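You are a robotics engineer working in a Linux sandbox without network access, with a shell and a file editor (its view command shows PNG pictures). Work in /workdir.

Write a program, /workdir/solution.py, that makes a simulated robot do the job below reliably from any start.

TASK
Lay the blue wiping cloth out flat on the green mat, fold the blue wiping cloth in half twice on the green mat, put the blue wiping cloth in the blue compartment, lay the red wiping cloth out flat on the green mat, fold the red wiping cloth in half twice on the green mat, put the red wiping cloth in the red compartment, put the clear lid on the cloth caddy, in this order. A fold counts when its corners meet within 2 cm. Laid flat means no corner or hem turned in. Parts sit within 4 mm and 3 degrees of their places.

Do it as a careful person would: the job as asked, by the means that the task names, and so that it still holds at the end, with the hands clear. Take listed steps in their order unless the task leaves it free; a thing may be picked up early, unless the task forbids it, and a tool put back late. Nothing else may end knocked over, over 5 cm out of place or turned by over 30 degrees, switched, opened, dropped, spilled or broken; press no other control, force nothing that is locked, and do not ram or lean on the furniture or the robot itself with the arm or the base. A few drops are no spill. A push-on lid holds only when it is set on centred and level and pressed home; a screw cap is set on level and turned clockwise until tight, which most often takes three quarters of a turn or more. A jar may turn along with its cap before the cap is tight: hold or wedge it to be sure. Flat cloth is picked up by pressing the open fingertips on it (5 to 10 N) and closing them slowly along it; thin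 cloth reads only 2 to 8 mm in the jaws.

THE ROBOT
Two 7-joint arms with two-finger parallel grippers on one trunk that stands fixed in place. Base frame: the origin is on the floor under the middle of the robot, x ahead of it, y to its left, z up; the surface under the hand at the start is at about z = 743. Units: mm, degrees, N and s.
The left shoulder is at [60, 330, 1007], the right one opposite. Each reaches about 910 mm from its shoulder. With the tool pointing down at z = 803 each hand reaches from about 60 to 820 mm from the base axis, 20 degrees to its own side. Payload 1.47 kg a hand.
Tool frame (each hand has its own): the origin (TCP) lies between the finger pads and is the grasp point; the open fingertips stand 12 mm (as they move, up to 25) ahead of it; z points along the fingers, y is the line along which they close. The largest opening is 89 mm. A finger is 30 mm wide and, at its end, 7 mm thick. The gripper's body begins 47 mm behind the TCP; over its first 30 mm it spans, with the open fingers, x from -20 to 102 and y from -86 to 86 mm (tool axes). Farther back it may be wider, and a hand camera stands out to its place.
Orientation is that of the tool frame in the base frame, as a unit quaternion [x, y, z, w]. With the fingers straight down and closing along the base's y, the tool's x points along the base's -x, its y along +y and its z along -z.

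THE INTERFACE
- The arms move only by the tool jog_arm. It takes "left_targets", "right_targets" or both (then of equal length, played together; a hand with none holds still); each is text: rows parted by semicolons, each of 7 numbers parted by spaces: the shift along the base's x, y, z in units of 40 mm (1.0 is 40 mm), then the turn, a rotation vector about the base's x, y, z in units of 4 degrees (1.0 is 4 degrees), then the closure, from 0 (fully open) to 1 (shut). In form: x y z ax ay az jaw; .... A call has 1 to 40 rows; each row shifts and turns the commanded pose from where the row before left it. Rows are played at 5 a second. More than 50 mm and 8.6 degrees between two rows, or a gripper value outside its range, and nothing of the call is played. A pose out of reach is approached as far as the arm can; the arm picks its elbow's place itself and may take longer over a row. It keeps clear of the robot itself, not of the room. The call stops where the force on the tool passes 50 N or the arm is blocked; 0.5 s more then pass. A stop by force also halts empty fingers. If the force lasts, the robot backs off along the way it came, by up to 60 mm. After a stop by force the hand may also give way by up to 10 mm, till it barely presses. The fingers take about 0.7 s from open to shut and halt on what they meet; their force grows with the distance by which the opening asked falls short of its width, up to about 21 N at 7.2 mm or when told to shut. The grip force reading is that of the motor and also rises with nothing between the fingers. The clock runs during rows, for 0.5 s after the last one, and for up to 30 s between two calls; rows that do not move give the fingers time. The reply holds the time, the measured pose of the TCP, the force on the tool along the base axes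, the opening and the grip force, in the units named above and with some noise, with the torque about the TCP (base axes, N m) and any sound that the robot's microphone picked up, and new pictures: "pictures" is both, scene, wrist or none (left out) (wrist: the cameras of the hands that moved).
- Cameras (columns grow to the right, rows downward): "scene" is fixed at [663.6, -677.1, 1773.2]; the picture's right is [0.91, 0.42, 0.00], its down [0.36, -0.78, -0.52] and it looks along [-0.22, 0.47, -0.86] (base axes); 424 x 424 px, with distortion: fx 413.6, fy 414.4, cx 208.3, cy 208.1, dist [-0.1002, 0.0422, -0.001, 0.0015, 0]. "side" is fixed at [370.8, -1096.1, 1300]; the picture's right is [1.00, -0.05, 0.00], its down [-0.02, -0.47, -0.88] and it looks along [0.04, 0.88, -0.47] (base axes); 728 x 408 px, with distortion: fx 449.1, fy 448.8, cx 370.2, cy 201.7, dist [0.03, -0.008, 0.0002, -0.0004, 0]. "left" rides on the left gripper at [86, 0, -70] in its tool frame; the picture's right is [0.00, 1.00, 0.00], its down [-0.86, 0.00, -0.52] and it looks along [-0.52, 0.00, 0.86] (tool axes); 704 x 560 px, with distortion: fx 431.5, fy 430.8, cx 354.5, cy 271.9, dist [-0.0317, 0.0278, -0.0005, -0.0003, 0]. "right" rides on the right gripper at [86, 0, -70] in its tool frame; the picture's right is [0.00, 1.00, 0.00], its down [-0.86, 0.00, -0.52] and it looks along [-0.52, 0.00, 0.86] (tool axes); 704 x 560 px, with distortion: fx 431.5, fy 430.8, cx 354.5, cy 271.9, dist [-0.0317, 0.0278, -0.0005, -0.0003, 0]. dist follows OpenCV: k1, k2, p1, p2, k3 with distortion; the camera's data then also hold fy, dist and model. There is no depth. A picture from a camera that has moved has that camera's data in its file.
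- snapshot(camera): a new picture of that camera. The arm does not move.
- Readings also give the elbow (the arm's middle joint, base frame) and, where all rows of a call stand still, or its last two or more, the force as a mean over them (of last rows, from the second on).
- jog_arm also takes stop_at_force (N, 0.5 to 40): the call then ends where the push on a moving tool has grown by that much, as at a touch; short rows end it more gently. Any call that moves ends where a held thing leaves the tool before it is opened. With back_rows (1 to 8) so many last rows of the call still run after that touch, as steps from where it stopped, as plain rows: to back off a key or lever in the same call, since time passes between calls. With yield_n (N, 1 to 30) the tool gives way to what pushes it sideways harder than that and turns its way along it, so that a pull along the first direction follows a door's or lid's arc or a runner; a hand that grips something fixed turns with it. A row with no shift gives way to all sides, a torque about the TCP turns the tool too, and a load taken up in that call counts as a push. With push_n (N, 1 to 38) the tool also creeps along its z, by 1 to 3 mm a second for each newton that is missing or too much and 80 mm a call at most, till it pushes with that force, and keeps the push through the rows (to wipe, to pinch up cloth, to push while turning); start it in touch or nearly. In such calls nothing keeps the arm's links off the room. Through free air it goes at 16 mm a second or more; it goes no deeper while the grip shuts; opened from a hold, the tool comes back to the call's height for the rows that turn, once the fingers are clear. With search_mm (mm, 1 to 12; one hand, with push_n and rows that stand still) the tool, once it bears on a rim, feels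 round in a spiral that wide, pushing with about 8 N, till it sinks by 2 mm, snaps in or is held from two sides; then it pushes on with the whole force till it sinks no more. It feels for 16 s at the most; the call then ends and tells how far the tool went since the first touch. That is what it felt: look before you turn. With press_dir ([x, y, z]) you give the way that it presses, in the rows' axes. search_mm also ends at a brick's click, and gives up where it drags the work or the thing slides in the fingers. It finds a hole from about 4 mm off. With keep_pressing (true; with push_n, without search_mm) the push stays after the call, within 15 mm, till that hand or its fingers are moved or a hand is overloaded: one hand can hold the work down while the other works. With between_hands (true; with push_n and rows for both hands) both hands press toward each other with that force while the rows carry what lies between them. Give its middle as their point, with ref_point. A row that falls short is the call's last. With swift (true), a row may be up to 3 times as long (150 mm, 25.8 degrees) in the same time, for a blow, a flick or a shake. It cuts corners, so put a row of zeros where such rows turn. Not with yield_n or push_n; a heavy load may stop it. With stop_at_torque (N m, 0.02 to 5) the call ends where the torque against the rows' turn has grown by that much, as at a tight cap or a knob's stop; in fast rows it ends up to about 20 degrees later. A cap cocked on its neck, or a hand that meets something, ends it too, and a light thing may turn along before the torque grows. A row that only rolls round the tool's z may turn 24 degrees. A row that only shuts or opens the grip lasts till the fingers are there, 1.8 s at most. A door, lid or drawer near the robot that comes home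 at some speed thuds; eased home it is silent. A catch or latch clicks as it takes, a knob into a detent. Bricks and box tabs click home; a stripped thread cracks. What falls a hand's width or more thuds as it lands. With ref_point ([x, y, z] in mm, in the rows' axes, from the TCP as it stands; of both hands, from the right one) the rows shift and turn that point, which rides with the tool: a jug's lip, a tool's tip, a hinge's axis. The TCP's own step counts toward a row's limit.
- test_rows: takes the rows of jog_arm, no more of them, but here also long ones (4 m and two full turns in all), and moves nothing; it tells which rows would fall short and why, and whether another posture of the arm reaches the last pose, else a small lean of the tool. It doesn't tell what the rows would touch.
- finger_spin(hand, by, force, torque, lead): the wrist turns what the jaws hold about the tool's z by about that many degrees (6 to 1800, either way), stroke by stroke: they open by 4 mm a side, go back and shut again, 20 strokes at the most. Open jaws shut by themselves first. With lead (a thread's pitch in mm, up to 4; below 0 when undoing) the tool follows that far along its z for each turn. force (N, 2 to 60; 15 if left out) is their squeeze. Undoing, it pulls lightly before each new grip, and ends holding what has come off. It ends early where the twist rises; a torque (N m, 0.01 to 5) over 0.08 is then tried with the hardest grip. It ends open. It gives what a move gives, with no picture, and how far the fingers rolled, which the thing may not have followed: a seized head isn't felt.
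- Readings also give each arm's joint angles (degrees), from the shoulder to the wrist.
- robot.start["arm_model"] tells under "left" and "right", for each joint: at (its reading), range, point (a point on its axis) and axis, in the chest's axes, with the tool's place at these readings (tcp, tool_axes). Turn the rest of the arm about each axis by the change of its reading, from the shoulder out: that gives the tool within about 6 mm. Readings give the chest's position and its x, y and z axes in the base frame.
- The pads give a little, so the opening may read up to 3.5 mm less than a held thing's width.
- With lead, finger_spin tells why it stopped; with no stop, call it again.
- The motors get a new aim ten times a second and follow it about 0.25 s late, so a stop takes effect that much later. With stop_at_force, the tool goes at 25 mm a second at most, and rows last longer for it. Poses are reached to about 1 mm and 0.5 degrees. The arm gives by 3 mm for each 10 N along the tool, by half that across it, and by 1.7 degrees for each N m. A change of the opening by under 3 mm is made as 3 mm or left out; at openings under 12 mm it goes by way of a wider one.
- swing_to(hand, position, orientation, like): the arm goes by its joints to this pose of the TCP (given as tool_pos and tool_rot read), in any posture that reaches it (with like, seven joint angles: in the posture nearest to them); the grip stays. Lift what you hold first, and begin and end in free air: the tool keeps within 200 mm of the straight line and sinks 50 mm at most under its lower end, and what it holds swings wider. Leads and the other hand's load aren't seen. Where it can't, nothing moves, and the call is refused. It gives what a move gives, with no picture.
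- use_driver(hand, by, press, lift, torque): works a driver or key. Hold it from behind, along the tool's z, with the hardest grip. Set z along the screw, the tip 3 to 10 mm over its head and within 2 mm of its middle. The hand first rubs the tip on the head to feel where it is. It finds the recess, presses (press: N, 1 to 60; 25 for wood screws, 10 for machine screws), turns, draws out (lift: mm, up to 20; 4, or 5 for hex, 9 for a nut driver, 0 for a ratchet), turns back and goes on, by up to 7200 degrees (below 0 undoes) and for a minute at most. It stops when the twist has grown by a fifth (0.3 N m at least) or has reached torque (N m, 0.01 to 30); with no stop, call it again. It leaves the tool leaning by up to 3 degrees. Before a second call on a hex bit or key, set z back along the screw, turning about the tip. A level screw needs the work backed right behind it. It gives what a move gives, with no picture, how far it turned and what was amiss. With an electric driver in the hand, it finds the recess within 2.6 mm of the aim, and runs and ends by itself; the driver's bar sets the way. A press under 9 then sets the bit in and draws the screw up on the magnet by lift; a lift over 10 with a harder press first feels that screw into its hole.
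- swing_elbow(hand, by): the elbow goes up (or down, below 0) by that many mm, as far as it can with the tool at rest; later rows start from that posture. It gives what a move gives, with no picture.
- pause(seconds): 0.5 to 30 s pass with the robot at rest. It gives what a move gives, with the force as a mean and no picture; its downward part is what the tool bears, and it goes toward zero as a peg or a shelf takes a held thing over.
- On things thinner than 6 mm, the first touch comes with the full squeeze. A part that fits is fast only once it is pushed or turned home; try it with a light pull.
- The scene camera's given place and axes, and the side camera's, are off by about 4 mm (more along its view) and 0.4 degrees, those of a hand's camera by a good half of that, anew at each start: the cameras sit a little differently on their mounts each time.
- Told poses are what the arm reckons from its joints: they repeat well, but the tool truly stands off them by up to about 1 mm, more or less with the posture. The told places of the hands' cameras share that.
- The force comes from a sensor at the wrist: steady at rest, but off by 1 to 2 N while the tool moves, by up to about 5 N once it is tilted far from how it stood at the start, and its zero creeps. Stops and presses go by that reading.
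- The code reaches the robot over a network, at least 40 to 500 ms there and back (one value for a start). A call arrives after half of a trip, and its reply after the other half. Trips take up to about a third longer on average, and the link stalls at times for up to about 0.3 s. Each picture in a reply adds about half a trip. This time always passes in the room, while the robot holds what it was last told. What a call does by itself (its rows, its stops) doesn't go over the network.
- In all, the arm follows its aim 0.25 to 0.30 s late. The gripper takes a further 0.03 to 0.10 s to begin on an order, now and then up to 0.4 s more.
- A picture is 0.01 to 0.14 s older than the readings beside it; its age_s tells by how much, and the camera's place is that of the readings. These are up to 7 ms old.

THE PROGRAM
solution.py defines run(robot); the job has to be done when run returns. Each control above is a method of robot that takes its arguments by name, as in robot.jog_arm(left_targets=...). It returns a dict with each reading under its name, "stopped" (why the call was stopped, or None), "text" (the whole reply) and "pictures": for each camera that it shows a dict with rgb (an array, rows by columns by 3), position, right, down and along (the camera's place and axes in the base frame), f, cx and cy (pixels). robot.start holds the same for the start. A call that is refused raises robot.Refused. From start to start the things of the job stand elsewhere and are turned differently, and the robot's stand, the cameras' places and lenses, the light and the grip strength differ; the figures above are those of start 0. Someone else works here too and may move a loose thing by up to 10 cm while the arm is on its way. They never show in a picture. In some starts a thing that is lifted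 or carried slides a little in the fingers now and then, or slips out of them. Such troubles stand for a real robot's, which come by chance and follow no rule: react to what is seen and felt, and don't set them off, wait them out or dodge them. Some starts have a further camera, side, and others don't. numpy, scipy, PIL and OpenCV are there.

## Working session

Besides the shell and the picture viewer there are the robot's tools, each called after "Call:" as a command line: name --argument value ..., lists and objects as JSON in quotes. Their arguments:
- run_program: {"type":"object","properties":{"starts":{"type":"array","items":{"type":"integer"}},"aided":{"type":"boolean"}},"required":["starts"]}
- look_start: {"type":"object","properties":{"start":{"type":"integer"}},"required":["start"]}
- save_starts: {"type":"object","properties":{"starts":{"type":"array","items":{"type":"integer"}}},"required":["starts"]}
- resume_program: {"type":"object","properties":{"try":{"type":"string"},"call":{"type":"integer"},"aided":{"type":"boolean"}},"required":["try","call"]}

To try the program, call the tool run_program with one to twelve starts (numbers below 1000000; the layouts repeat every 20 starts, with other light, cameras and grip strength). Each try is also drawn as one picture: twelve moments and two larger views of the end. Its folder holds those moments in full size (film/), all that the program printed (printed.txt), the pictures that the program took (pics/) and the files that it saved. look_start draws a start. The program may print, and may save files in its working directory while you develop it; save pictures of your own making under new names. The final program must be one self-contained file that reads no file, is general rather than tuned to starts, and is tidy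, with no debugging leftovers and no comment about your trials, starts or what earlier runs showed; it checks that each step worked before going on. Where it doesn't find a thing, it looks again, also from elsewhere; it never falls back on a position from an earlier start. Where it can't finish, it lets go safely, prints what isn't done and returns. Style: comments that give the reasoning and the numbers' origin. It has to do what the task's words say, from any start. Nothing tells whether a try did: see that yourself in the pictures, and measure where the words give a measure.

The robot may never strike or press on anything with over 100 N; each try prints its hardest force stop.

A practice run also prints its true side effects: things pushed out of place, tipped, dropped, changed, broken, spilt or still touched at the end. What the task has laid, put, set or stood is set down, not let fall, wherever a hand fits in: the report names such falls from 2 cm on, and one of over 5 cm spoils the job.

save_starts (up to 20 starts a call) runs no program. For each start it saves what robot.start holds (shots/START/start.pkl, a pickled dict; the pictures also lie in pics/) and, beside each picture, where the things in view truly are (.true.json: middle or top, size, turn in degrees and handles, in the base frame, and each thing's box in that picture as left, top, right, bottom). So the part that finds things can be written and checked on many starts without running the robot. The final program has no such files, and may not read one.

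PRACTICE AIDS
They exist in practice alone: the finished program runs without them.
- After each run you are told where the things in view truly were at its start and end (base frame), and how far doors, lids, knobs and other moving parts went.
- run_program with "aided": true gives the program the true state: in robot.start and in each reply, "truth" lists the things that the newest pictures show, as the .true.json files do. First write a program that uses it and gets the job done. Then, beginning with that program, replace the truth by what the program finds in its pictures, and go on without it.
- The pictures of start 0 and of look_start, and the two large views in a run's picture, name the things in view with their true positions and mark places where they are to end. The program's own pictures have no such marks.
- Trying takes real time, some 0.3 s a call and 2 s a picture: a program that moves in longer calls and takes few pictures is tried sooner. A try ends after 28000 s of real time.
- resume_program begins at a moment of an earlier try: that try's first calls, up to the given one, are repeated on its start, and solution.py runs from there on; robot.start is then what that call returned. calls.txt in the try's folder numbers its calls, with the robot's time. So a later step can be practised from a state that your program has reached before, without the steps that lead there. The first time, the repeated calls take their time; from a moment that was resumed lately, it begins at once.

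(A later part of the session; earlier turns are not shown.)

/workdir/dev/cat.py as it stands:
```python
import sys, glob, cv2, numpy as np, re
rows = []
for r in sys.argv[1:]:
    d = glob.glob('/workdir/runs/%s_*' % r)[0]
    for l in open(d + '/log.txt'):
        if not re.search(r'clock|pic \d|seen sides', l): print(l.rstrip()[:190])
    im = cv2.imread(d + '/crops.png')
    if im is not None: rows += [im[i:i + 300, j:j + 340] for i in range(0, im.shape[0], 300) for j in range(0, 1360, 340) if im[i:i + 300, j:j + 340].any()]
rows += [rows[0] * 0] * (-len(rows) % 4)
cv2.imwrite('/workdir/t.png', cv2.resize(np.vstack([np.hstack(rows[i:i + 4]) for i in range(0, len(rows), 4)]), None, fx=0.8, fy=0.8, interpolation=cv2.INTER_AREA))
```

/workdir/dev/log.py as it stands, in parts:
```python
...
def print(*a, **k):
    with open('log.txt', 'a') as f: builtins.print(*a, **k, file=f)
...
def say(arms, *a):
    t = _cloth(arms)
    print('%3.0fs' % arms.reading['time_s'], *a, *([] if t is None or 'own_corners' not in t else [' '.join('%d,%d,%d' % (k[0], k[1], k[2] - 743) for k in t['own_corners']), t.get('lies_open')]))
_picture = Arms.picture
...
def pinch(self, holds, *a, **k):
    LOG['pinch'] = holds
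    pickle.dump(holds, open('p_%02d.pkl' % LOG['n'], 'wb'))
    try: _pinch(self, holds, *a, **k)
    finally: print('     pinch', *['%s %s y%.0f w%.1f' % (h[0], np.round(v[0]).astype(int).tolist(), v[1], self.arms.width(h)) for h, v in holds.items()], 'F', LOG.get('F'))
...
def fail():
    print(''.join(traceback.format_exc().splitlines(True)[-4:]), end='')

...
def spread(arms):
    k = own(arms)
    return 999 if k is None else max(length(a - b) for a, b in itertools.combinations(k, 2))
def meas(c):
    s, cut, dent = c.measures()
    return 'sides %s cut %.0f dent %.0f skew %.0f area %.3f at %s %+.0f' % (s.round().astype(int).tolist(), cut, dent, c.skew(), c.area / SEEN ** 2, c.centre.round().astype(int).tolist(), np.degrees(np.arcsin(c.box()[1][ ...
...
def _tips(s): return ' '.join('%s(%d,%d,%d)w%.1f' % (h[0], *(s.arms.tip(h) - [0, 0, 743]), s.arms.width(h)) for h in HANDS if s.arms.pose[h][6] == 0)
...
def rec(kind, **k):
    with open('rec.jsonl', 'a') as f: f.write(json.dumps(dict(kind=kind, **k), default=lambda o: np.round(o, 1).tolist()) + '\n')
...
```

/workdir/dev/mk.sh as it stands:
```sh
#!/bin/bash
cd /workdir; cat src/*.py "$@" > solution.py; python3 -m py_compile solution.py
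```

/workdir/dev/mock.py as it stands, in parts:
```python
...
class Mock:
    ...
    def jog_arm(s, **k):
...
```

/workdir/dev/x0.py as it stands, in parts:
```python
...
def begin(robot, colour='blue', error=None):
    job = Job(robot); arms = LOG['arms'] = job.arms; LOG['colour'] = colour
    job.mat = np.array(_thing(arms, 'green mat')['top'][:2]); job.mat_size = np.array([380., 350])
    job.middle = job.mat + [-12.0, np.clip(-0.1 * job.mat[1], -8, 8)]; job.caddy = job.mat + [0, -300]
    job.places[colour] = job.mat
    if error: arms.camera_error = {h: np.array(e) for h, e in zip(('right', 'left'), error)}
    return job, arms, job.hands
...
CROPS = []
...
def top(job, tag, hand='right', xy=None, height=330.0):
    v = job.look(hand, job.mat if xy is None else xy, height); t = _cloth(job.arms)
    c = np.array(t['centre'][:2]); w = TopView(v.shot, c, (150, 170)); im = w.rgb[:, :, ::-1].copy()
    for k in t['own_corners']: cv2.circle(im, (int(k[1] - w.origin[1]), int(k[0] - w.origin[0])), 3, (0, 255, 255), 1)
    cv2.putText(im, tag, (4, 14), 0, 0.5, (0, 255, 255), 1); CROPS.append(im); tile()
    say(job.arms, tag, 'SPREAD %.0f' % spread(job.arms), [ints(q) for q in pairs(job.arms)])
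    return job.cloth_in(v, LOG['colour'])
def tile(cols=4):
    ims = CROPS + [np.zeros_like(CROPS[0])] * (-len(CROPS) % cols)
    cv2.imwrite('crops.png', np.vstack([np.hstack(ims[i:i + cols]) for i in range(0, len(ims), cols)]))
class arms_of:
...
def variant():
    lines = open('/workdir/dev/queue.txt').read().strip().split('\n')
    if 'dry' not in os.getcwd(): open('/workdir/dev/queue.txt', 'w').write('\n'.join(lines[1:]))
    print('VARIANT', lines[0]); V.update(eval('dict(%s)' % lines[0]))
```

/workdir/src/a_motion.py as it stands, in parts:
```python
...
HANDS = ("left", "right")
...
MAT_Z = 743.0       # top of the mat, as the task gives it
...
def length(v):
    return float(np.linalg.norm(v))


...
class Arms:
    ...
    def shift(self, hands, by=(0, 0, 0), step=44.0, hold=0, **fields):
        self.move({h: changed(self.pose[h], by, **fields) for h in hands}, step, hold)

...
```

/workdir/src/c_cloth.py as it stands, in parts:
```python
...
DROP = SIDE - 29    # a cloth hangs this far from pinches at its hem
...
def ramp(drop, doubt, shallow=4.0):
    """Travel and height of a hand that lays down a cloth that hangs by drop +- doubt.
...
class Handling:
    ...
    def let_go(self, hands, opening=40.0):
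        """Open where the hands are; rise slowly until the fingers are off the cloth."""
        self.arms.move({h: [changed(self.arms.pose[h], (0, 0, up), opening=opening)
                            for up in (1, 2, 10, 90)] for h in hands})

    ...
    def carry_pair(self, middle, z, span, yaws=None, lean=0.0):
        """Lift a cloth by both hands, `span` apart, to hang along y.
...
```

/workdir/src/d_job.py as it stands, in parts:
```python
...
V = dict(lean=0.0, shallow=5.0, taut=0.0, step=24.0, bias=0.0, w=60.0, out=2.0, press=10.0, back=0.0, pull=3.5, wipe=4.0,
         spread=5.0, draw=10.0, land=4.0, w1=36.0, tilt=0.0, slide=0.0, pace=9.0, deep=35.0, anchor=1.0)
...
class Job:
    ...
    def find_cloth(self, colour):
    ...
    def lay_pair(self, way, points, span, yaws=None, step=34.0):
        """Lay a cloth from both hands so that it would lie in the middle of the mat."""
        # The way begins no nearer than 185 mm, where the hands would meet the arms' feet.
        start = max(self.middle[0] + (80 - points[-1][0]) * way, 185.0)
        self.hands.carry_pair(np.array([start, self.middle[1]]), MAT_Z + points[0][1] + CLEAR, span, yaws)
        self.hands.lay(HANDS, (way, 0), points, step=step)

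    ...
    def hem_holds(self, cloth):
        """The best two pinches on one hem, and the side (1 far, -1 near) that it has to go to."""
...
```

View /workdir/t.png

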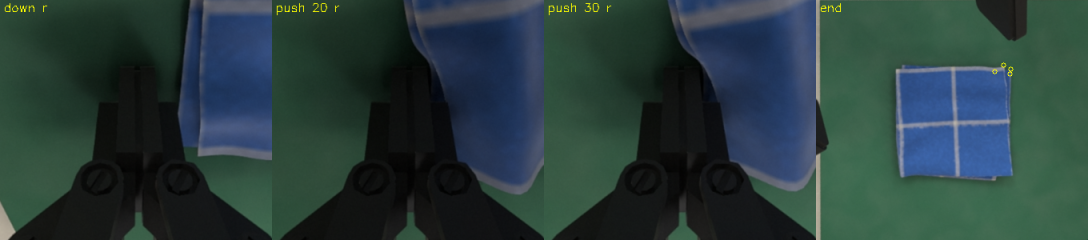

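```bash
cd /workdir
python3 - <<'E'
import glob,json,numpy as np
for f in sorted(glob.glob('runs/02[78]_*/rec.jsonl')):
    for l in open(f):
        r=json.loads(l)
        if r['kind']=='f2' and 'hang' in r:
            T=r['hang']['tips']; V=r['V']
            print(f[5:17], 'w',V['w'],'press',V['press'],'pace',V.get('pace'), [(round(v[0]),v[3]) for v in sorted(T.values(),key=lambda v:-v[0])])
E
for s in 3 6 15; do echo == $s; grep -E "seen|^H|>>|Trouble|span" runs/028_start$s/log.txt | cut -c1-130 | head -32; done
```

```text
027_start13/ w 60 press 10 pace None [(457, 3.1)]
027_start14/ w 60 press 10 pace None [(494, 7.2), (412, 5.2)]
027_start14/ w 60 press 10 pace None [(449, 3.5)]
027_start5/r w 60 press 10 pace None [(443, 3.2)]
027_start5/r w 45 press 10 pace None [(445, 9.7)]
027_start7/r w 45 press 10 pace None [(455, 10.6)]
028_start0/r w 70 press 13 pace 4 [(482, 3.9), (396, 4.4)]
028_start13/ w 54 press 8 pace 9 [(488, 5.1), (400, 3.7)]
028_start17/ w 54 press 13 pace 9 [(492, 10.5), (413, 3.1)]
028_start5/r w 60 press 13 pace 4 [(486, 4.0), (401, 4.8)]
== 3
     seen sides [159, 180, 138, 135] cut 42 dent 52 skew -5 area 0.258 at [296, 157] +45
 17s >> unfurl 286,290,-2 258,182,-2 214,115,-2 388,184,0 0.3
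span 216
     seen sides [235, 242, 236, 229] cut 22 dent 20 skew 69 area 0.673 at [503, -66] +1
 70s >> unfurl 380,51,5 481,-150,6 575,-163,2 581,55,3 0.66
span 334
span 196
     seen sides [257, 400, 206, 63] cut 21 dent 19 skew -36 area 0.476 at [408, 4] -36
152s >> unfurl 559,121,3 312,48,1 343,-179,1 325,83,1 0.47
     seen sides [125, 94, 125, 194] cut 13 dent 18 skew -14 area 0.210 at [347, 71] -29
190s >> unfurl 436,99,6 334,148,4 248,17,1 338,168,19 0.23
     seen sides [148, 149, 120, 162] cut 14 dent 29 skew -6 area 0.263 at [351, 71] +32
225s >> unfurl 258,127,1 334,136,10 322,-40,2 322,147,7 0.28
span 296
span 233
     seen sides [146, 416, 156, 196] cut 44 dent 30 skew 20 area 0.363 at [378, 2] -8
H spread=9 draw=20 0.35
     seen sides [135, 426, 121, 235] cut 60 dent 19 skew 4 area 0.343 at [356, 10] -12
H spread=9 draw=20 0.36
     seen sides [144, 338, 76, 269] cut 37 dent 25 skew -83 area 0.345 at [343, -1] -4
361s >> unfurl 369,170,-1 394,-24,8 304,-181,1 324,42,1 0.36
span 328
span 219
     seen sides [163, 421, 167, 180] cut 46 dent 18 skew 8 area 0.420 at [381, 12] -14
    raise Trouble("the %s cloth does not come flat" % colour)
<run_path>.Trouble: the blue cloth does not come flat
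446s >> recover 425,187,-1 359,5,1 349,-177,1 328,41,1 0.43
     seen sides [160, 408, 158, 182] cut 46 dent 18 skew 5 area 0.415 at [383, 12] -14
454s >> unfurl 425,187,-1 359,5,1 349,-177,1 328,41,1 0.43
span 341
span 195
     seen sides [203, 376, 166, 117] cut 24 dent 19 skew -21 area 0.429 at [400, 23] -27
== 6
     seen sides [160, 189, 155, 184] cut 94 dent 73 skew -59 area 0.253 at [387, 197] -7
 17s >> unfurl 375,323,-1 357,235,-2 310,164,1 489,216,-2 0.28
span 283
span 238
     seen sides [270, 279, 245, 262] cut 21 dent 16 skew 18 area 0.884 at [463, -6] -3
H spread=9 draw=5 0.94
     seen sides [268, 277, 264, 276] cut 22 dent 17 skew 23 area 0.928 at [464, 7] -3
124s >> smooth 337,153,1 381,-94,1 593,-135,1 598,135,2 0.94
     seen sides [278, 278, 250, 265] cut 21 dent 16 skew 19 area 0.911 at [471, 4] -6
H spread=6 draw=20 0.94
     seen sides [272, 282, 256, 271] cut 22 dent 18 skew 12 area 0.922 at [505, 2] -3
185s >> smooth 381,148,1 419,-98,1 625,-142,1 639,133,1 0.94
     seen sides [277, 276, 256, 264] cut 23 dent 18 skew 16 area 0.916 at [509, 4] -4
H spread=9 draw=5 0.94
     seen sides [267, 282, 260, 270] cut 21 dent 17 skew 20 area 0.916 at [475, 10] -8
248s >> smooth 367,164,1 387,-86,1 592,-145,1 619,127,1 0.94
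     seen sides [278, 276, 254, 263] cut 23 dent 18 skew 13 area 0.913 at [484, 11] -10
H spread=3 draw=5 0.92
     seen sides [255, 280, 265, 269] cut 22 dent 17 skew 24 area 0.899 at [484, 13] -10
310s >> smooth 389,175,1 391,-76,1 597,-144,1 626,128,1 0.92
     seen sides [277, 273, 252, 263] cut 23 dent 18 skew 11 area 0.900 at [494, 15] -10
H spread=3 draw=10 0.94
     seen sides [269, 283, 260, 269] cut 21 dent 17 skew 15 area 0.920 at [493, 15] -11
369s >> smooth 392,179,1 394,-72,1 596,-143,1 641,125,1 0.94
     seen sides [280, 278, 249, 265] cut 23 dent 18 skew 9 area 0.911 at [498, 15] -13
H spread=6 draw=5 0.94
     seen sides [266, 282, 266, 271] cut 22 dent 17 skew 20 area 0.928 at [475, 8] -6
430s >> smooth 359,161,1 385,-88,1 595,-140,1 610,133,1 0.94
     seen sides [279, 276, 252, 266] cut 22 dent 17 skew 13 area 0.915 at [480, 11] -8
H spread=3 draw=20 0.77
     seen sides [227, 281, 211, 266] cut 21 dent 17 skew 15 area 0.764 at [503, -2] +1
487s >> smooth 395,131,1 448,-110,1 618,-142,1 615,131,13 0.77
== 15
     seen sides [184, 194, 234, 83] cut 51 dent 31 skew 86 area 0.301 at [340, 372] -16
 16s >> unfurl 262,475,-2 302,383,-2 345,272,-2 403,447,1 0.32
span 211
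     seen sides [293, 273, 118, 257] cut 21 dent 22 skew -28 area 0.678 at [469, 73] +18
H spread=3 draw=5 0.93
     seen sides [277, 256, 271, 277] cut 22 dent 17 skew -24 area 0.923 at [486, 93] -1
 95s >> smooth 349,-44,2 588,16,3 629,216,1 362,229,1 0.93
     seen sides [279, 248, 263, 281] cut 18 dent 15 skew -20 area 0.909 at [485, 93] +0
H spread=3 draw=5 0.95
     seen sides [281, 253, 270, 284] cut 19 dent 16 skew -22 area 0.934 at [486, 88] -1
154s >> smooth 349,-51,2 588,10,3 629,212,1 360,223,1 0.95
     seen sides [280, 249, 262, 283] cut 18 dent 15 skew -20 area 0.913 at [485, 87] +1
H spread=6 draw=10 0.97
     seen sides [282, 254, 268, 286] cut 19 dent 15 skew -21 area 0.936 at [481, 89] -1
211s >> smooth 345,-51,2 584,11,3 624,213,1 354,224,1 0.97
     seen sides [279, 248, 263, 285] cut 18 dent 15 skew -20 area 0.916 at [480, 88] +2
H spread=6 draw=5 0.95
     seen sides [279, 255, 268, 286] cut 20 dent 16 skew -24 area 0.933 at [486, 89] -1
268s >> smooth 350,-51,2 588,12,3 628,215,1 361,223,1 0.95
     seen sides [278, 249, 264, 283] cut 18 dent 15 skew -19 area 0.912 at [486, 89] +2
H spread=3 draw=10 0.96
     seen sides [282, 254, 268, 284] cut 19 dent 16 skew -22 area 0.934 at [483, 88] -1
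325s >> smooth 349,-52,1 586,10,3 625,214,1 355,223,1 0.96
     seen sides [279, 250, 263, 284] cut 19 dent 16 skew -18 area 0.918 at [483, 88] +2
H spread=6 draw=10 0.96
     seen sides [281, 256, 266, 285] cut 19 dent 15 skew -25 area 0.934 at [481, 87] -2
383s >> smooth 343,-52,2 583,8,3 625,210,1 356,223,1 0.96
     seen sides [279, 251, 263, 281] cut 18 dent 15 skew -18 area 0.915 at [481, 87] +0
H spread=9 draw=20 0.95
     seen sides [281, 253, 266, 287] cut 20 dent 16 skew -12 area 0.932 at [470, 82] -4
440s >> smooth 332,-50,1 568,-6,3 621,196,1 348,223,1 0.95
     seen sides [278, 250, 263, 284] cut 18 dent 15 skew -20 area 0.916 at [470, 82] -2
```

```bash
cd /workdir; R=170 PLAIN=1 python3 dev/show.py 4 340 runs/028_start6/k_{08,09,10,12}.pkl runs/028_start15/k_{07,08,09,11}.pkl runs/028_start4/k_{11,12,13,14}.pkl; grep -E "pic (8|9|10|11|12|13|14) |^H|>>" runs/028_start4/log.txt | head -20 | cut -c1-120
```

```text
 14s >> unfurl 444,487,-2 427,390,-2 369,328,0 533,374,-2 0.27
 91s pic 8 right 683,309,1 451,234,2 428,21,1 675,45,24 0.89
H spread=6 draw=10 0.93
116s pic 9 right 380,280,1 430,42,1 650,4,1 640,255,7 0.93
116s >> smooth 380,280,1 430,42,1 650,4,1 640,255,7 0.93
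137s pic 10 right 381,276,1 437,42,1 649,-6,1 640,256,7 0.94
H spread=6 draw=5 0.95
163s pic 11 right 378,291,1 424,51,1 644,7,1 636,267,8 0.95
163s >> smooth 378,291,1 424,51,1 644,7,1 636,267,8 0.95
180s pic 12 right 379,288,1 431,49,1 643,2,1 637,265,8 0.93
H spread=9 draw=5 0.95
207s pic 13 right 373,285,1 424,47,1 645,7,1 631,267,9 0.95
207s >> smooth 373,285,1 424,47,1 645,7,1 631,267,9 0.95
236s pic 14 right 382,277,1 446,41,1 669,10,1 639,266,8 0.92
248s >> recover 438,192,149 459,94,1 669,10,1 570,226,1 0.54
256s >> unfurl 568,77,20 472,100,1 670,10,1 590,225,1 0.45
270s >> recover 575,70,24 480,85,1 664,21,1 593,222,1 0.44
276s >> unfurl 575,70,24 480,85,1 664,21,1 593,222,1 0.44
290s >> recover 581,56,17 487,78,1 667,23,1 602,215,1 0.44
297s >> unfurl 581,56,17 487,78,1 667,23,1 602,215,1 0.44
```

View /workdir/t.png

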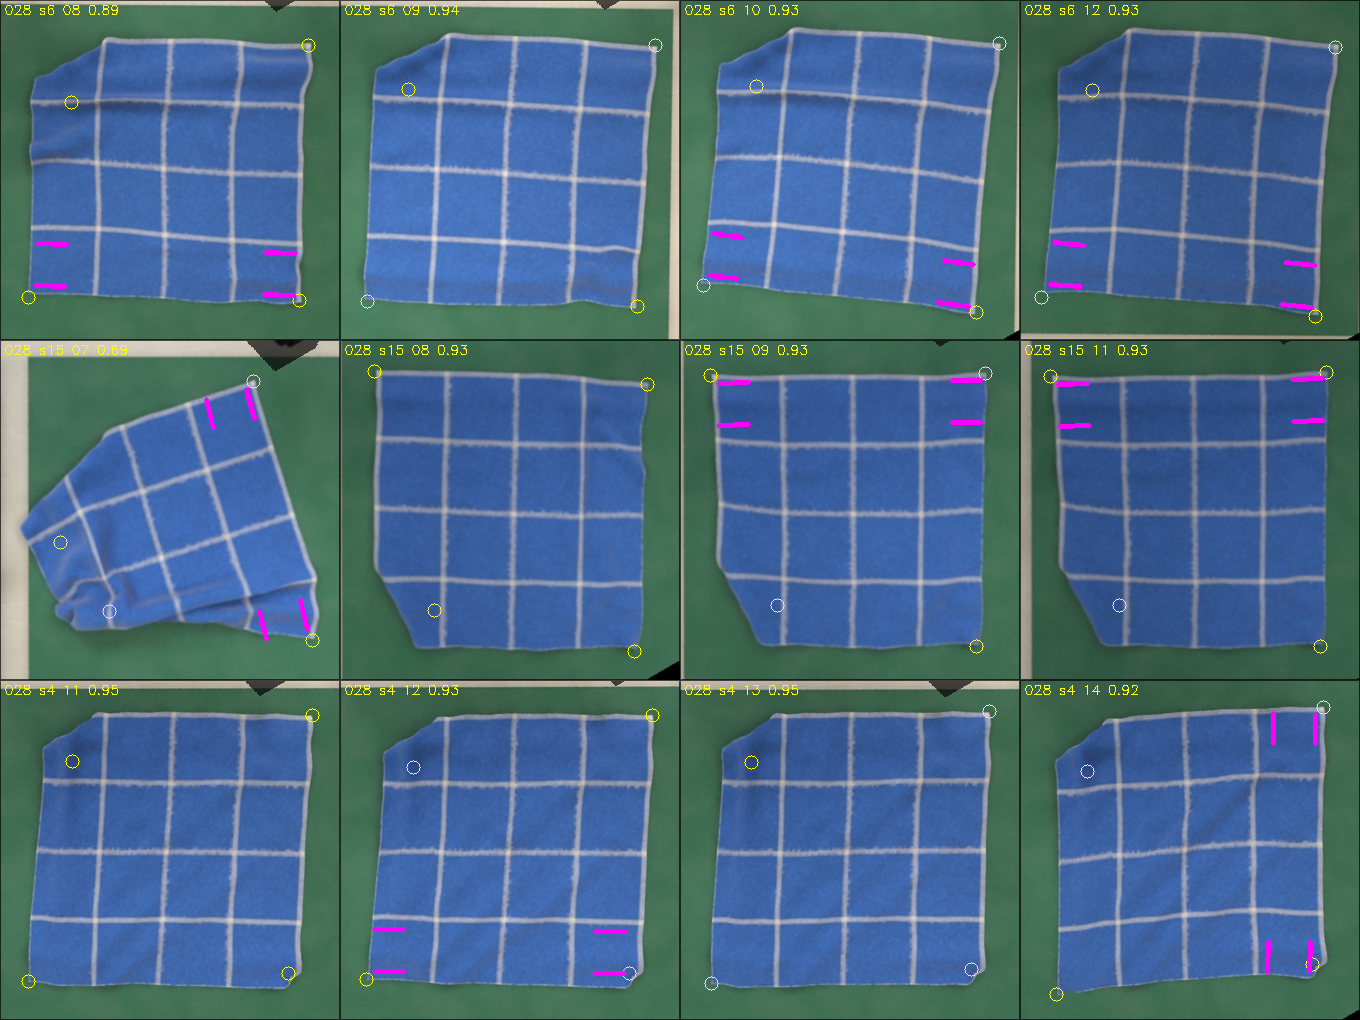

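```bash
cd /workdir; for s in 6 15 4; do echo == $s; grep -E "hang|laid|pic |pinch" runs/028_start$s/log.txt | cut -c1-150 | sed -n 8,24p; done; grep -E " (9[0-9]|1[0-2][0-9])\.[0-9] s snap" runs/028_start{6,15,4}/calls.txt
```

```text
== 6
 42s    laid l(396,350,8)w2.6 379,255,-2 291,118,-2 471,196,7 425,369,3 0.38
 46s pic 6 right 379,255,-2 291,118,-2 471,196,7 425,369,3 0.38
     pinch r [285, 136] y-257 w2.6 F [(3.0, 1.9)]
 62s    hang l(188,137,209)w2.6 r(187,-146,208)w2.6 169,18,24 187,-155,158 218,-28,83 214,152,190 0.18
 66s    laid l(543,136,3)w2.6 r(543,-145,2)w2.6 353,21,1 492,-156,1 457,-31,3 556,157,12 0.56
 71s pic 7 left 355,19,1 493,-157,1 458,-35,4 579,155,7 0.59
     pinch l [387, 21] y127 w2.6 F [(2.5, 1.3)]
 85s    hang l(777,115,259)w2.6 r(778,-123,261)w2.6 778,133,243 779,-132,205 782,-167,71 783,94,33 0.11
 90s    laid l(407,115,2)w3.3 r(408,-123,3)w2.6 394,133,0 416,-104,1 582,-165,1 612,105,9 0.8
 96s pic 8 right 337,132,1 394,-105,1 589,-148,1 592,123,9 0.89
     pinch l [566, 103] y88 w2.3 r [557, -126] y-272 w2.6 F [(5.2, 1.4), (3.7, 1.9)]
110s    hang l(202,110,265)w2.3 r(202,-118,267)w2.6 234,151,54 259,-107,51 208,-141,252 213,131,256 0.18
116s    laid l(543,109,2)w2.3 r(542,-117,2)w2.6 336,150,1 380,-96,1 557,-139,1 557,130,1 0.8
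124s pic 9 right 337,153,1 381,-94,1 593,-135,1 598,135,2 0.94
157s pic 10 right 347,151,1 390,-92,1 589,-145,1 616,128,3 0.93
     pinch l [587, 108] y83 w2.3 r [560, -123] y-277 w2.6 F [(3.6, 1.5), (3.7, 2.9)]
171s    hang l(202,112,267)w2.3 r(202,-120,268)w2.6 223,138,34 243,-121,50 208,-137,253 211,136,256 0.11
== 15
 39s    laid l(396,441,8)w2.4 437,306,-2 341,154,2 407,283,0 407,462,-2 0.45
 42s pic 6 right 437,306,-2 341,154,2 407,283,0 407,462,-2 0.45
     pinch r [425, 242] y-245 w4.1 F [(2.8, 1.8)]
 55s    hang l(185,193,261)w2.4 r(184,-19,260)w4.1 185,152,36 228,-34,104 189,11,233 190,214,248 0.13
 60s    laid l(555,193,3)w2.4 r(558,-16,8)w3.7 344,157,4 491,-45,2 567,4,0 569,214,1 0.65
 68s pic 7 right 324,148,4 485,-45,1 554,4,1 583,207,2 0.69
     pinch l [562, 178] y194 w2.4 r [351, 125] y-166 w2.4 F [(4.1, 1.6), (3.9, 1.5)]
 83s    hang l(748,195,268)w2.4 r(747,-21,267)w2.4 746,-41,250 736,-34,42 755,211,37 745,219,254 0.12
 89s    laid l(408,196,2)w2.4 r(408,-21,2)w2.4 395,-43,1 594,22,3 634,223,1 395,220,1 0.85
 95s pic 8 right 349,-44,2 588,16,3 629,216,1 362,229,1 0.93
128s pic 9 right 353,-50,2 583,17,3 624,216,1 351,225,1 0.93
     pinch l [379, 206] y91 w2.4 r [382, -27] y-269 w2.4 F [(6.6, 1.4), (3.5, 1.6)]
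141s    hang l(746,203,266)w2.4 r(747,-28,268)w2.4 745,-49,251 718,-35,48 734,211,32 743,222,251 0.09
147s    laid l(406,203,1)w2.4 r(407,-28,2)w2.4 394,-51,1 593,16,3 634,219,1 392,222,1 0.84
154s pic 10 right 349,-51,2 588,10,3 629,212,1 360,223,1 0.95
185s pic 11 right 354,-58,2 583,11,3 624,212,1 350,218,1 0.93
     pinch l [378, 199] y91 w2.4 r [382, -34] y-269 w2.4 F [(7.4, 1.7), (3.6, 1.5)]
== 4
 40s    laid l(450,486,7)w3.1 473,520,-2 531,312,2 369,206,1 430,304,12 0.43
 43s pic 6 right 473,520,-2 531,312,2 369,206,1 430,304,12 0.43
     pinch r [384, 235] y-242 w2.7 F [(3.0, 2.0)]
 58s    hang l(241,288,209)w3.1 r(241,-13,210)w2.7 259,320,190 257,155,38 234,-32,199 258,168,80 0.14
 62s    laid l(596,287,3)w3.1 r(596,-13,3)w2.7 619,322,1 505,124,1 585,-32,1 571,153,1 0.32
 67s pic 7 left 623,320,1 505,121,2 584,-33,1 572,148,1 0.36
     pinch l [512, 143] y141 w2.3 F [(4.0, 2.5)]
 80s    hang l(831,230,260)w2.3 r(831,43,260)w2.7 877,276,30 811,236,243 831,29,242 859,62,48 0.11
 85s    laid l(461,230,4)w2.3 r(460,44,3)w2.7 676,308,1 471,230,1 448,26,1 671,43,24 0.79
 91s pic 8 right 683,309,1 451,234,2 428,21,1 675,45,24 0.89
     pinch l [662, 68] y185 w2.3 r [451, 52] y-175 w2.7 F [(4.5, 1.9), (3.5, 1.8)]
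104s    hang l(256,242,267)w2.3 r(256,31,268)w2.7 268,279,33 296,24,53 262,7,255 263,253,265 0.13
109s    laid l(597,241,2)w2.3 r(595,31,2)w2.7 369,283,1 421,42,1 610,7,1 601,253,1 0.85
116s pic 9 right 380,280,1 430,42,1 650,4,1 640,255,7 0.93
137s pic 10 right 381,276,1 437,42,1 649,-6,1 640,256,7 0.94
     pinch l [620, 234] y90 w2.3 r [619, 16] y-270 w2.7 F [(4.3, 1.4), (4.6, 2.2)]
150s    hang l(256,245,266)w2.3 r(255,27,266)w3.1 274,288,33 310,38,56 261,7,253 264,268,266 0.14
runs/028_start6/calls.txt:38 96.4 s snapshot
runs/028_start6/calls.txt:47 124.1 s snapshot
runs/028_start15/calls.txt:38 95.4 s snapshot
runs/028_start15/calls.txt:56 127.8 s snapshot
runs/028_start4/calls.txt:39 91.0 s snapshot
runs/028_start4/calls.txt:47 116.2 s snapshot
```

```bash
cd /workdir; grep "^mat " runs/028_start15/log.txt
cat > dev/x4.py <<'E'
def whole(arms, tag, h):
    say(arms, tag, _tips(arms_of(arms)))
    s = _picture(arms, h); im = cv2.resize(s['rgb'][:400, 125:578, ::-1].copy(), (340, 300), interpolation=cv2.INTER_AREA)
    cv2.putText(im, '%s %s' % (tag, h[0]), (4, 14), 0, 0.5, (0, 255, 255), 1); CROPS.append(im); tile()
def run(robot):
    job, arms, hands = begin(robot); variant()
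    try:
        cloth = job.find_cloth('blue')
        holds, way = job.hem_holds(cloth); print(way)
        hands.pinch(holds, press=5.0); span = length(holds["left"][0] - holds["right"][0]) - 1
        hands.carry_pair(job.middle + [0, 0], MAT_Z + 310, span)
        arms.shift(HANDS, hold=5)
        whole(arms, 'hang', 'left'); whole(arms, 'hang', 'right')
        for amp, axis in ((1.0, 0), (1.5, 2)):
            rows = ';'.join(' '.join('%g' % (s * amp * (i == axis)) for i in range(6)) + ' 1' for s in (1, -2, 2, -2, 2, -2, 1, 0, 0, 0, 0, 0, 0, 0))
            arms.reading.update(robot.jog_arm(left_targets=rows, right_targets=rows, swift=True))
            whole(arms, 'shaken %d' % axis, 'right')
        job.lay_pair(-way, ramp(DROP, 9), span, step=26.0)
        hands.let_go(HANDS)
        top(job, 'other face', height=420)
    except Exception: fail()
E
echo "a=1" > dev/queue.txt
DEV="dev/log.py dev/x0.py dev/x4.py" python3 dev/dry.py "run(job.robot)" runs/028_start15/k_08.pkl; tail -2 /tmp/dry/log.txt; dev/mk.sh dev/log.py dev/x0.py dev/x4.py
```

```text
mat [487.1  95.7] [489.0, 95.0, 743.0] {'right': array([2.8630888, 0.9379687]), 'left': array([-5.08447698,  0.43492868])}
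uns/028_start15/k_08.pkl ok 0s
           ^^^^^^^^^^^^^^^^^^^^^^^^^^^^^^^^^^^^^^^^^^^^^^^^^^^^^^^^^^^^^^^^^^^^^^^^^^^^^^^^^^^^^^^^^^^^^^^^^^^^^^^^^^^^^^
AssertionError: [-2. -0. -0. -0. -0. -0.  1.]
```

Call:
resume_program --try "028_start15" --call 38 --aided true

```text
start 15: the program ran to its end; ended at 136 s after 20 calls; force stops 0; side effects: none; picture: runs/041_start15/film.png
truly, at the start (base frame, mm): blue wiping cloth middle [325.0, 379.0, 758.0], its own corners [[262.0, 475.0, 741.0], [302.0, 383.0, 741.0], [345.0, 272.0, 741.0], [403.0, 447.0, 744.0]], 32% lying open; green mat top [489.0, 95.0, 743.0], turned -90.0 degrees; blue compartment top [394.0, -210.0, 744.0], turned -90.0 degrees; red wiping cloth middle [627.0, 399.0, 760.0], its own corners [[541.0, 434.0, 758.0], [605.0, 409.0, 741.0], [594.0, 339.0, 741.0], [683.0, 490.0, 741.0]], 25% lying open; red compartment top [575.0, -210.0, 744.0], turned -90.0 degrees; clear lid middle [525.0, -470.0, 758.0], turned -90.0 degrees; cloth caddy middle [484.0, -210.0, 765.0], turned -90.0 degrees
truly, at the end (base frame, mm): blue wiping cloth middle [452.0, 87.0, 745.0], its own corners [[546.0, -43.0, 763.0], [326.0, -50.0, 747.0], [318.0, 220.0, 752.0], [539.0, 224.0, 759.0]], 88% lying open; green mat top [489.0, 95.0, 743.0], turned -90.0 degrees; blue compartment top [394.0, -210.0, 744.0], turned -90.0 degrees; red wiping cloth middle [627.0, 399.0, 760.0], its own corners [[541.0, 434.0, 758.0], [605.0, 409.0, 741.0], [594.0, 339.0, 741.0], [683.0, 490.0, 741.0]], 25% lying open; red compartment top [575.0, -210.0, 744.0], turned -90.0 degrees; clear lid middle [525.0, -470.0, 758.0], turned -90.0 degrees; cloth caddy middle [484.0, -210.0, 765.0], turned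 -90.0 degrees
```

```bash
cd /workdir; python3 dev/cat.py 041
```

```text
VARIANT a=1
     hem way -1
-1
     pinch l [390, 206] y88 w2.4 r [380, -26] y-272 w2.4 F [(6.7, 1.5), (3.7, 1.6)]
114s hang l(476,203,308)w2.4 r(476,-28,310)w2.4 470,-48,298 460,-26,80 479,217,72 470,223,295 0.09
114s hang l(476,203,308)w2.4 r(476,-28,310)w2.4 470,-48,298 458,-25,81 477,217,72 470,223,295 0.09
117s shaken 0 l(477,203,309)w2.4 r(476,-28,310)w2.4 470,-47,298 465,-30,79 487,218,73 471,223,295 0.09
121s shaken 2 l(476,203,308)w2.4 r(476,-28,310)w2.4 470,-47,298 458,-31,78 491,220,72 470,222,295 0.1
124s    hang l(204,204,266)w2.4 r(204,-28,268)w2.4 197,-46,256 204,-29,35 220,221,30 198,223,253 0.14
129s    laid l(544,203,2)w2.4 r(544,-28,3)w2.4 533,-43,2 336,-48,4 334,223,9 532,223,3 0.8
136s other face SPREAD 348 [[-221, -4, -7], [-220, -7, -16]] 546,-43,20 326,-50,4 318,220,9 539,224,16 0.88
```

View /workdir/t.png

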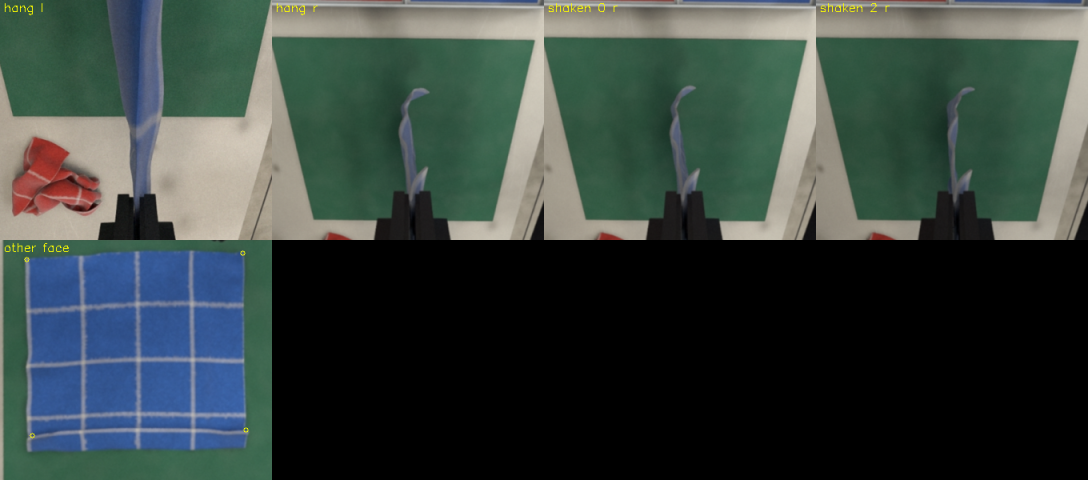

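```bash
cd /workdir; cat > dev/x4.py <<'E'
def run(robot):
    job, arms, hands = begin(robot); V.update(step=34, top=240, low=205, run=5, spread=5, draw=8); variant()
    try:
        cloth = job.find_cloth('blue')
        holds, way = job.hem_holds(cloth); print(way)
        hands.pinch(holds, press=5.0); span = length(holds["left"][0] - holds["right"][0]) - 1
        points = [(0.0, V['top'])]
        for z, run in ((V['low'], V['run']), (V['low'] - 35, 2.0), (35.0, 1.0), (30.0, 3.0)):
            points.append((points[-1][0] + run * (points[-1][1] - z), z))
        job.lay_pair(way, points, span, step=V['step'])
        hands.spread(HANDS, (way, 0))
        c = top(job, 'end', height=420); print(meas(c))
    except Exception: fail()
E
cat > dev/queue.txt <<'E'
step=34
step=46, run=4
E
DEV="dev/log.py dev/x0.py dev/x4.py" python3 dev/dry.py "run(job.robot)" runs/028_start15/k_08.pkl; tail -1 /tmp/dry/log.txt; dev/mk.sh dev/log.py dev/x0.py dev/x4.py
```

```text
uns/028_start15/k_08.pkl ok 0s
sides [277, 256, 272, 277] cut 22 dent 17 skew -25 area 0.922 at [486, 93] -1
```

Call:
resume_program --try "028_start15" --call 38 --aided true

```text
start 15: the program ran to its end; ended at 125 s after 12 calls; force stops 0; side effects: none; picture: runs/042_start15/film.png
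truly, at the start (base frame, mm): blue wiping cloth middle [325.0, 379.0, 758.0], its own corners [[262.0, 475.0, 741.0], [302.0, 383.0, 741.0], [345.0, 272.0, 741.0], [403.0, 447.0, 744.0]], 32% lying open; green mat top [489.0, 95.0, 743.0], turned -90.0 degrees; blue compartment top [394.0, -210.0, 744.0], turned -90.0 degrees; red wiping cloth middle [627.0, 399.0, 760.0], its own corners [[541.0, 434.0, 758.0], [605.0, 409.0, 741.0], [594.0, 339.0, 741.0], [683.0, 490.0, 741.0]], 25% lying open; red compartment top [575.0, -210.0, 744.0], turned -90.0 degrees; clear lid middle [525.0, -470.0, 758.0], turned -90.0 degrees; cloth caddy middle [484.0, -210.0, 765.0], turned -90.0 degrees
truly, at the end (base frame, mm): blue wiping cloth middle [466.0, 63.0, 745.0], its own corners [[317.0, -44.0, 746.0], [568.0, -98.0, 741.0], [629.0, 160.0, 744.0], [364.0, 224.0, 744.0]], 97% lying open; green mat top [489.0, 95.0, 743.0], turned -90.0 degrees; blue compartment top [394.0, -210.0, 744.0], turned -90.0 degrees; red wiping cloth middle [627.0, 399.0, 760.0], its own corners [[541.0, 434.0, 758.0], [605.0, 409.0, 741.0], [594.0, 339.0, 741.0], [683.0, 490.0, 741.0]], 25% lying open; red compartment top [575.0, -210.0, 744.0], turned -90.0 degrees; clear lid middle [525.0, -470.0, 758.0], turned -90.0 degrees; cloth caddy middle [484.0, -210.0, 765.0], turned -90.0 degrees
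```

Call:
resume_program --try "028_start15" --call 38 --aided true

```text
start 15: the program ran to its end; ended at 124 s after 12 calls; force stops 0; side effects: none; picture: runs/043_start15/film.png
truly, at the start (base frame, mm): blue wiping cloth middle [325.0, 379.0, 758.0], its own corners [[262.0, 475.0, 741.0], [302.0, 383.0, 741.0], [345.0, 272.0, 741.0], [403.0, 447.0, 744.0]], 32% lying open; green mat top [489.0, 95.0, 743.0], turned -90.0 degrees; blue compartment top [394.0, -210.0, 744.0], turned -90.0 degrees; red wiping cloth middle [627.0, 399.0, 760.0], its own corners [[541.0, 434.0, 758.0], [605.0, 409.0, 741.0], [594.0, 339.0, 741.0], [683.0, 490.0, 741.0]], 25% lying open; red compartment top [575.0, -210.0, 744.0], turned -90.0 degrees; clear lid middle [525.0, -470.0, 758.0], turned -90.0 degrees; cloth caddy middle [484.0, -210.0, 765.0], turned -90.0 degrees
truly, at the end (base frame, mm): blue wiping cloth middle [489.0, 89.0, 745.0], its own corners [[355.0, -49.0, 745.0], [626.0, -45.0, 744.0], [626.0, 221.0, 744.0], [358.0, 224.0, 744.0]], 97% lying open; green mat top [489.0, 95.0, 743.0], turned -90.0 degrees; blue compartment top [394.0, -210.0, 744.0], turned -90.0 degrees; red wiping cloth middle [627.0, 399.0, 760.0], its own corners [[541.0, 434.0, 758.0], [605.0, 409.0, 741.0], [594.0, 339.0, 741.0], [683.0, 490.0, 741.0]], 25% lying open; red compartment top [575.0, -210.0, 744.0], turned -90.0 degrees; clear lid middle [525.0, -470.0, 758.0], turned -90.0 degrees; cloth caddy middle [484.0, -210.0, 765.0], turned -90.0 degrees
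```

```bash
cd /workdir; python3 dev/cat.py 042 043
```

```text
VARIANT step=34
     hem way -1
-1
     pinch l [389, 206] y87 w2.4 r [379, -25] y-273 w2.4 F [(7.4, 1.6), (3.6, 1.6)]
113s    hang l(791,203,252)w2.4 r(792,-28,254)w2.4 793,-45,236 778,-29,34 785,213,19 790,223,237 0.1
118s    laid l(409,202,1)w2.4 r(409,-27,3)w2.4 396,-47,1 624,-61,1 638,204,1 396,222,1 0.87
125s end SPREAD 381 [[-265, 64, 0], [251, -54, -5]] 317,-44,3 568,-98,-2 629,160,1 364,224,1 0.97
sides [277, 266, 266, 281] cut 10 dent 7 skew 0 area 0.938 at [468, 64] -12
VARIANT step=46, run=4
     hem way -1
-1
     pinch l [389, 206] y87 w2.7 r [379, -25] y-273 w2.4 F [(7.9, 1.6), (3.3, 1.6)]
112s    hang l(756,204,252)w2.7 r(757,-27,254)w2.4 756,-45,237 735,-29,32 737,213,17 753,223,237 0.11
116s    laid l(409,203,1)w2.7 r(409,-27,2)w2.4 396,-47,1 630,-47,1 638,220,1 396,223,1 0.87
124s end SPREAD 383 [[0, 266, 0], [3, 273, -1]] 355,-49,2 626,-45,1 626,221,1 358,224,1 0.97
sides [276, 273, 277, 270] cut 7 dent 6 skew -3 area 0.953 at [489, 87] +0
```

```bash
cd /workdir
python3 - <<'E'
import glob,json,numpy as np
L=np.linalg.norm
for f in sorted(glob.glob('runs/028_*/rec.jsonl')):
    out=[]
    for l in open(f):
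        r=json.loads(l)
        if r['kind']=='hem' and r['after']['open']>0.9:
            way=r['way']; k=np.array(r['laid']['k']); a=np.array(r['after']['k'])
            lead=np.argsort(-way*k[:,0])[:2]; lead=lead[np.argsort(-k[lead,1])]
            s=''
            for i in lead:
                j=[j for j in ((i+1)%4,(i-1)%4) if j not in lead][0]
                s+=' | laid %d after %d z%d moved %d'%(L(k[i]-k[j]),L(a[i]-a[j]),a[i,2]-743,L(a[j]-k[j]))
            out.append('%s w%+d sp%d dr%2d t%3d %.2f%s'%(f[9:16],way,r['V']['spread'],r['V']['draw'],r['laid']['t']-r['before']['t'],r['after']['open'],s))
    if f[9:16] not in ('start6/','start15','start4/'): print('\n'.join(out))
E
```

```text
start0/ w+1 sp9 dr20 t 17 0.95 | laid 231 after 270 z1 moved 25 | laid 167 after 208 z1 moved 32
start0/ w+1 sp3 dr 5 t 18 0.97 | laid 227 after 264 z1 moved 3 | laid 233 after 272 z1 moved 5
start0/ w-1 sp6 dr 5 t 16 0.92 | laid 212 after 252 z1 moved 2 | laid 207 after 245 z1 moved 6
start0/ w+1 sp3 dr20 t 16 0.96 | laid 232 after 272 z1 moved 19 | laid 227 after 260 z2 moved 15
start0/ w-1 sp3 dr20 t 19 0.98 | laid 225 after 266 z1 moved 12 | laid 233 after 270 z8 moved 12
start10 w+1 sp9 dr 5 t 18 0.97 | laid 225 after 264 z1 moved 24 | laid 227 after 261 z1 moved 16
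start13 w+1 sp6 dr20 t 20 0.96 | laid 204 after 267 z1 moved 29 | laid 226 after 256 z2 moved 21
start14 w+1 sp3 dr20 t 19 0.97 | laid 231 after 268 z1 moved 10 | laid 243 after 272 z1 moved 18
start17 w-1 sp6 dr 5 t 20 0.97 | laid 245 after 272 z1 moved 13 | laid 247 after 268 z5 moved 21
start17 w+1 sp3 dr20 t 20 0.97 | laid 231 after 266 z2 moved 15 | laid 228 after 266 z1 moved 7
start2/ w-1 sp6 dr 5 t 19 0.96 | laid 237 after 265 z1 moved 12 | laid 235 after 271 z3 moved 9

start5/ w+1 sp6 dr 5 t 19 0.97 | laid 238 after 267 z1 moved 2 | laid 225 after 259 z1 moved 0
start5/ w-1 sp9 dr10 t 19 0.94 | laid 234 after 266 z1 moved 14 | laid 219 after 249 z1 moved 26
start5/ w+1 sp3 dr20 t 19 0.95 | laid 229 after 263 z1 moved 16 | laid 215 after 247 z1 moved 19
start5/ w+1 sp9 dr10 t 19 0.98 | laid 230 after 267 z1 moved 1 | laid 213 after 250 z1 moved 3
start8/ w+1 sp6 dr 5 t 19 0.94 | laid 222 after 248 z1 moved 1 | laid 228 after 264 z1 moved 1
start8/ w-1 sp3 dr10 t 21 0.91 | laid 247 after 268 z1 moved 17 | laid 236 after 268 z1 moved 13
start8/ w+1 sp3 dr 5 t 19 0.97 | laid 239 after 269 z2 moved 4 | laid 239 after 267 z1 moved 3
```

```bash
cd /workdir; cat dev/r1.py | head -30; python3 dev/r1.py 028 | cut -c1-230
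```

```text
import sys,glob,json,numpy as np
np.set_printoptions(linewidth=200,suppress=True)
def unit(v): return v/np.linalg.norm(v)
rows=[]
for f in sorted(sum([glob.glob('/workdir/runs/%s_*/rec.jsonl'%r) for r in sys.argv[1:]],[])):
    for l in open(f):
        r=json.loads(l)
        if r['kind']!='f1': continue
        k0=np.array(r['before']['k']); c=k0.mean(0)
        names=[('F' if p[0]>c[0] else 'N')+('L' if p[1]>c[1] else 'R') for p in k0]
        o=[names.index(n) for n in ('NL','FL','NR','FR')]
        K={s:np.array(r[s]['k'])[o] for s in ('before','hang','ramp','laid','after')}
        k=K['before']; V=r['V']
        print(f.split('/')[-2][4:], 'k%d'%r['pic0'], ' '.join('%s=%g'%(n,V[n]) for n in ('lean','shallow','taut','bias','w1','land')), 'open',r['before']['open'], 'F',r['F'])
        for i,h in ((0,'left'),(2,'right')):
            p=np.array(r['pinch'][h][0]); e=unit((k[i+1]-k[i])[:2]); off=(p-(k[i]+k[i+1])[:2]/2)@e
            t={s:np.array(r[s]['tips'][h]) for s in ('hang','ramp','laid')}
            d=lambda s,j:np.round(K[s][i+j]-t[s][:3]).astype(int).tolist()
            print('   %s side %.0f off %+.1f w%.1f | hang z%d N%s F%s | ramp N%s F%s | laid N%s F%s | after F-N %s'%(h[0],np.linalg.norm((k[i+1]-k[i])[:2]),off,t['hang'][3],t['hang'][2]-743,d('hang',0),d('hang',1),d('ramp',0),d('ramp',1),d('laid',0),d('laid',1),np.round(K['after'][i+1]-K['after'][i]).astype(int).tolist()))Traceback (most recent call last):
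  File "/workdir/dev/r1.py", line 12, in <module>
    K={s:np.array(r[s]['k'])[o] for s in ('before','hang','ramp','laid','after')}
                  ~^^^
KeyError: 'ramp'
```

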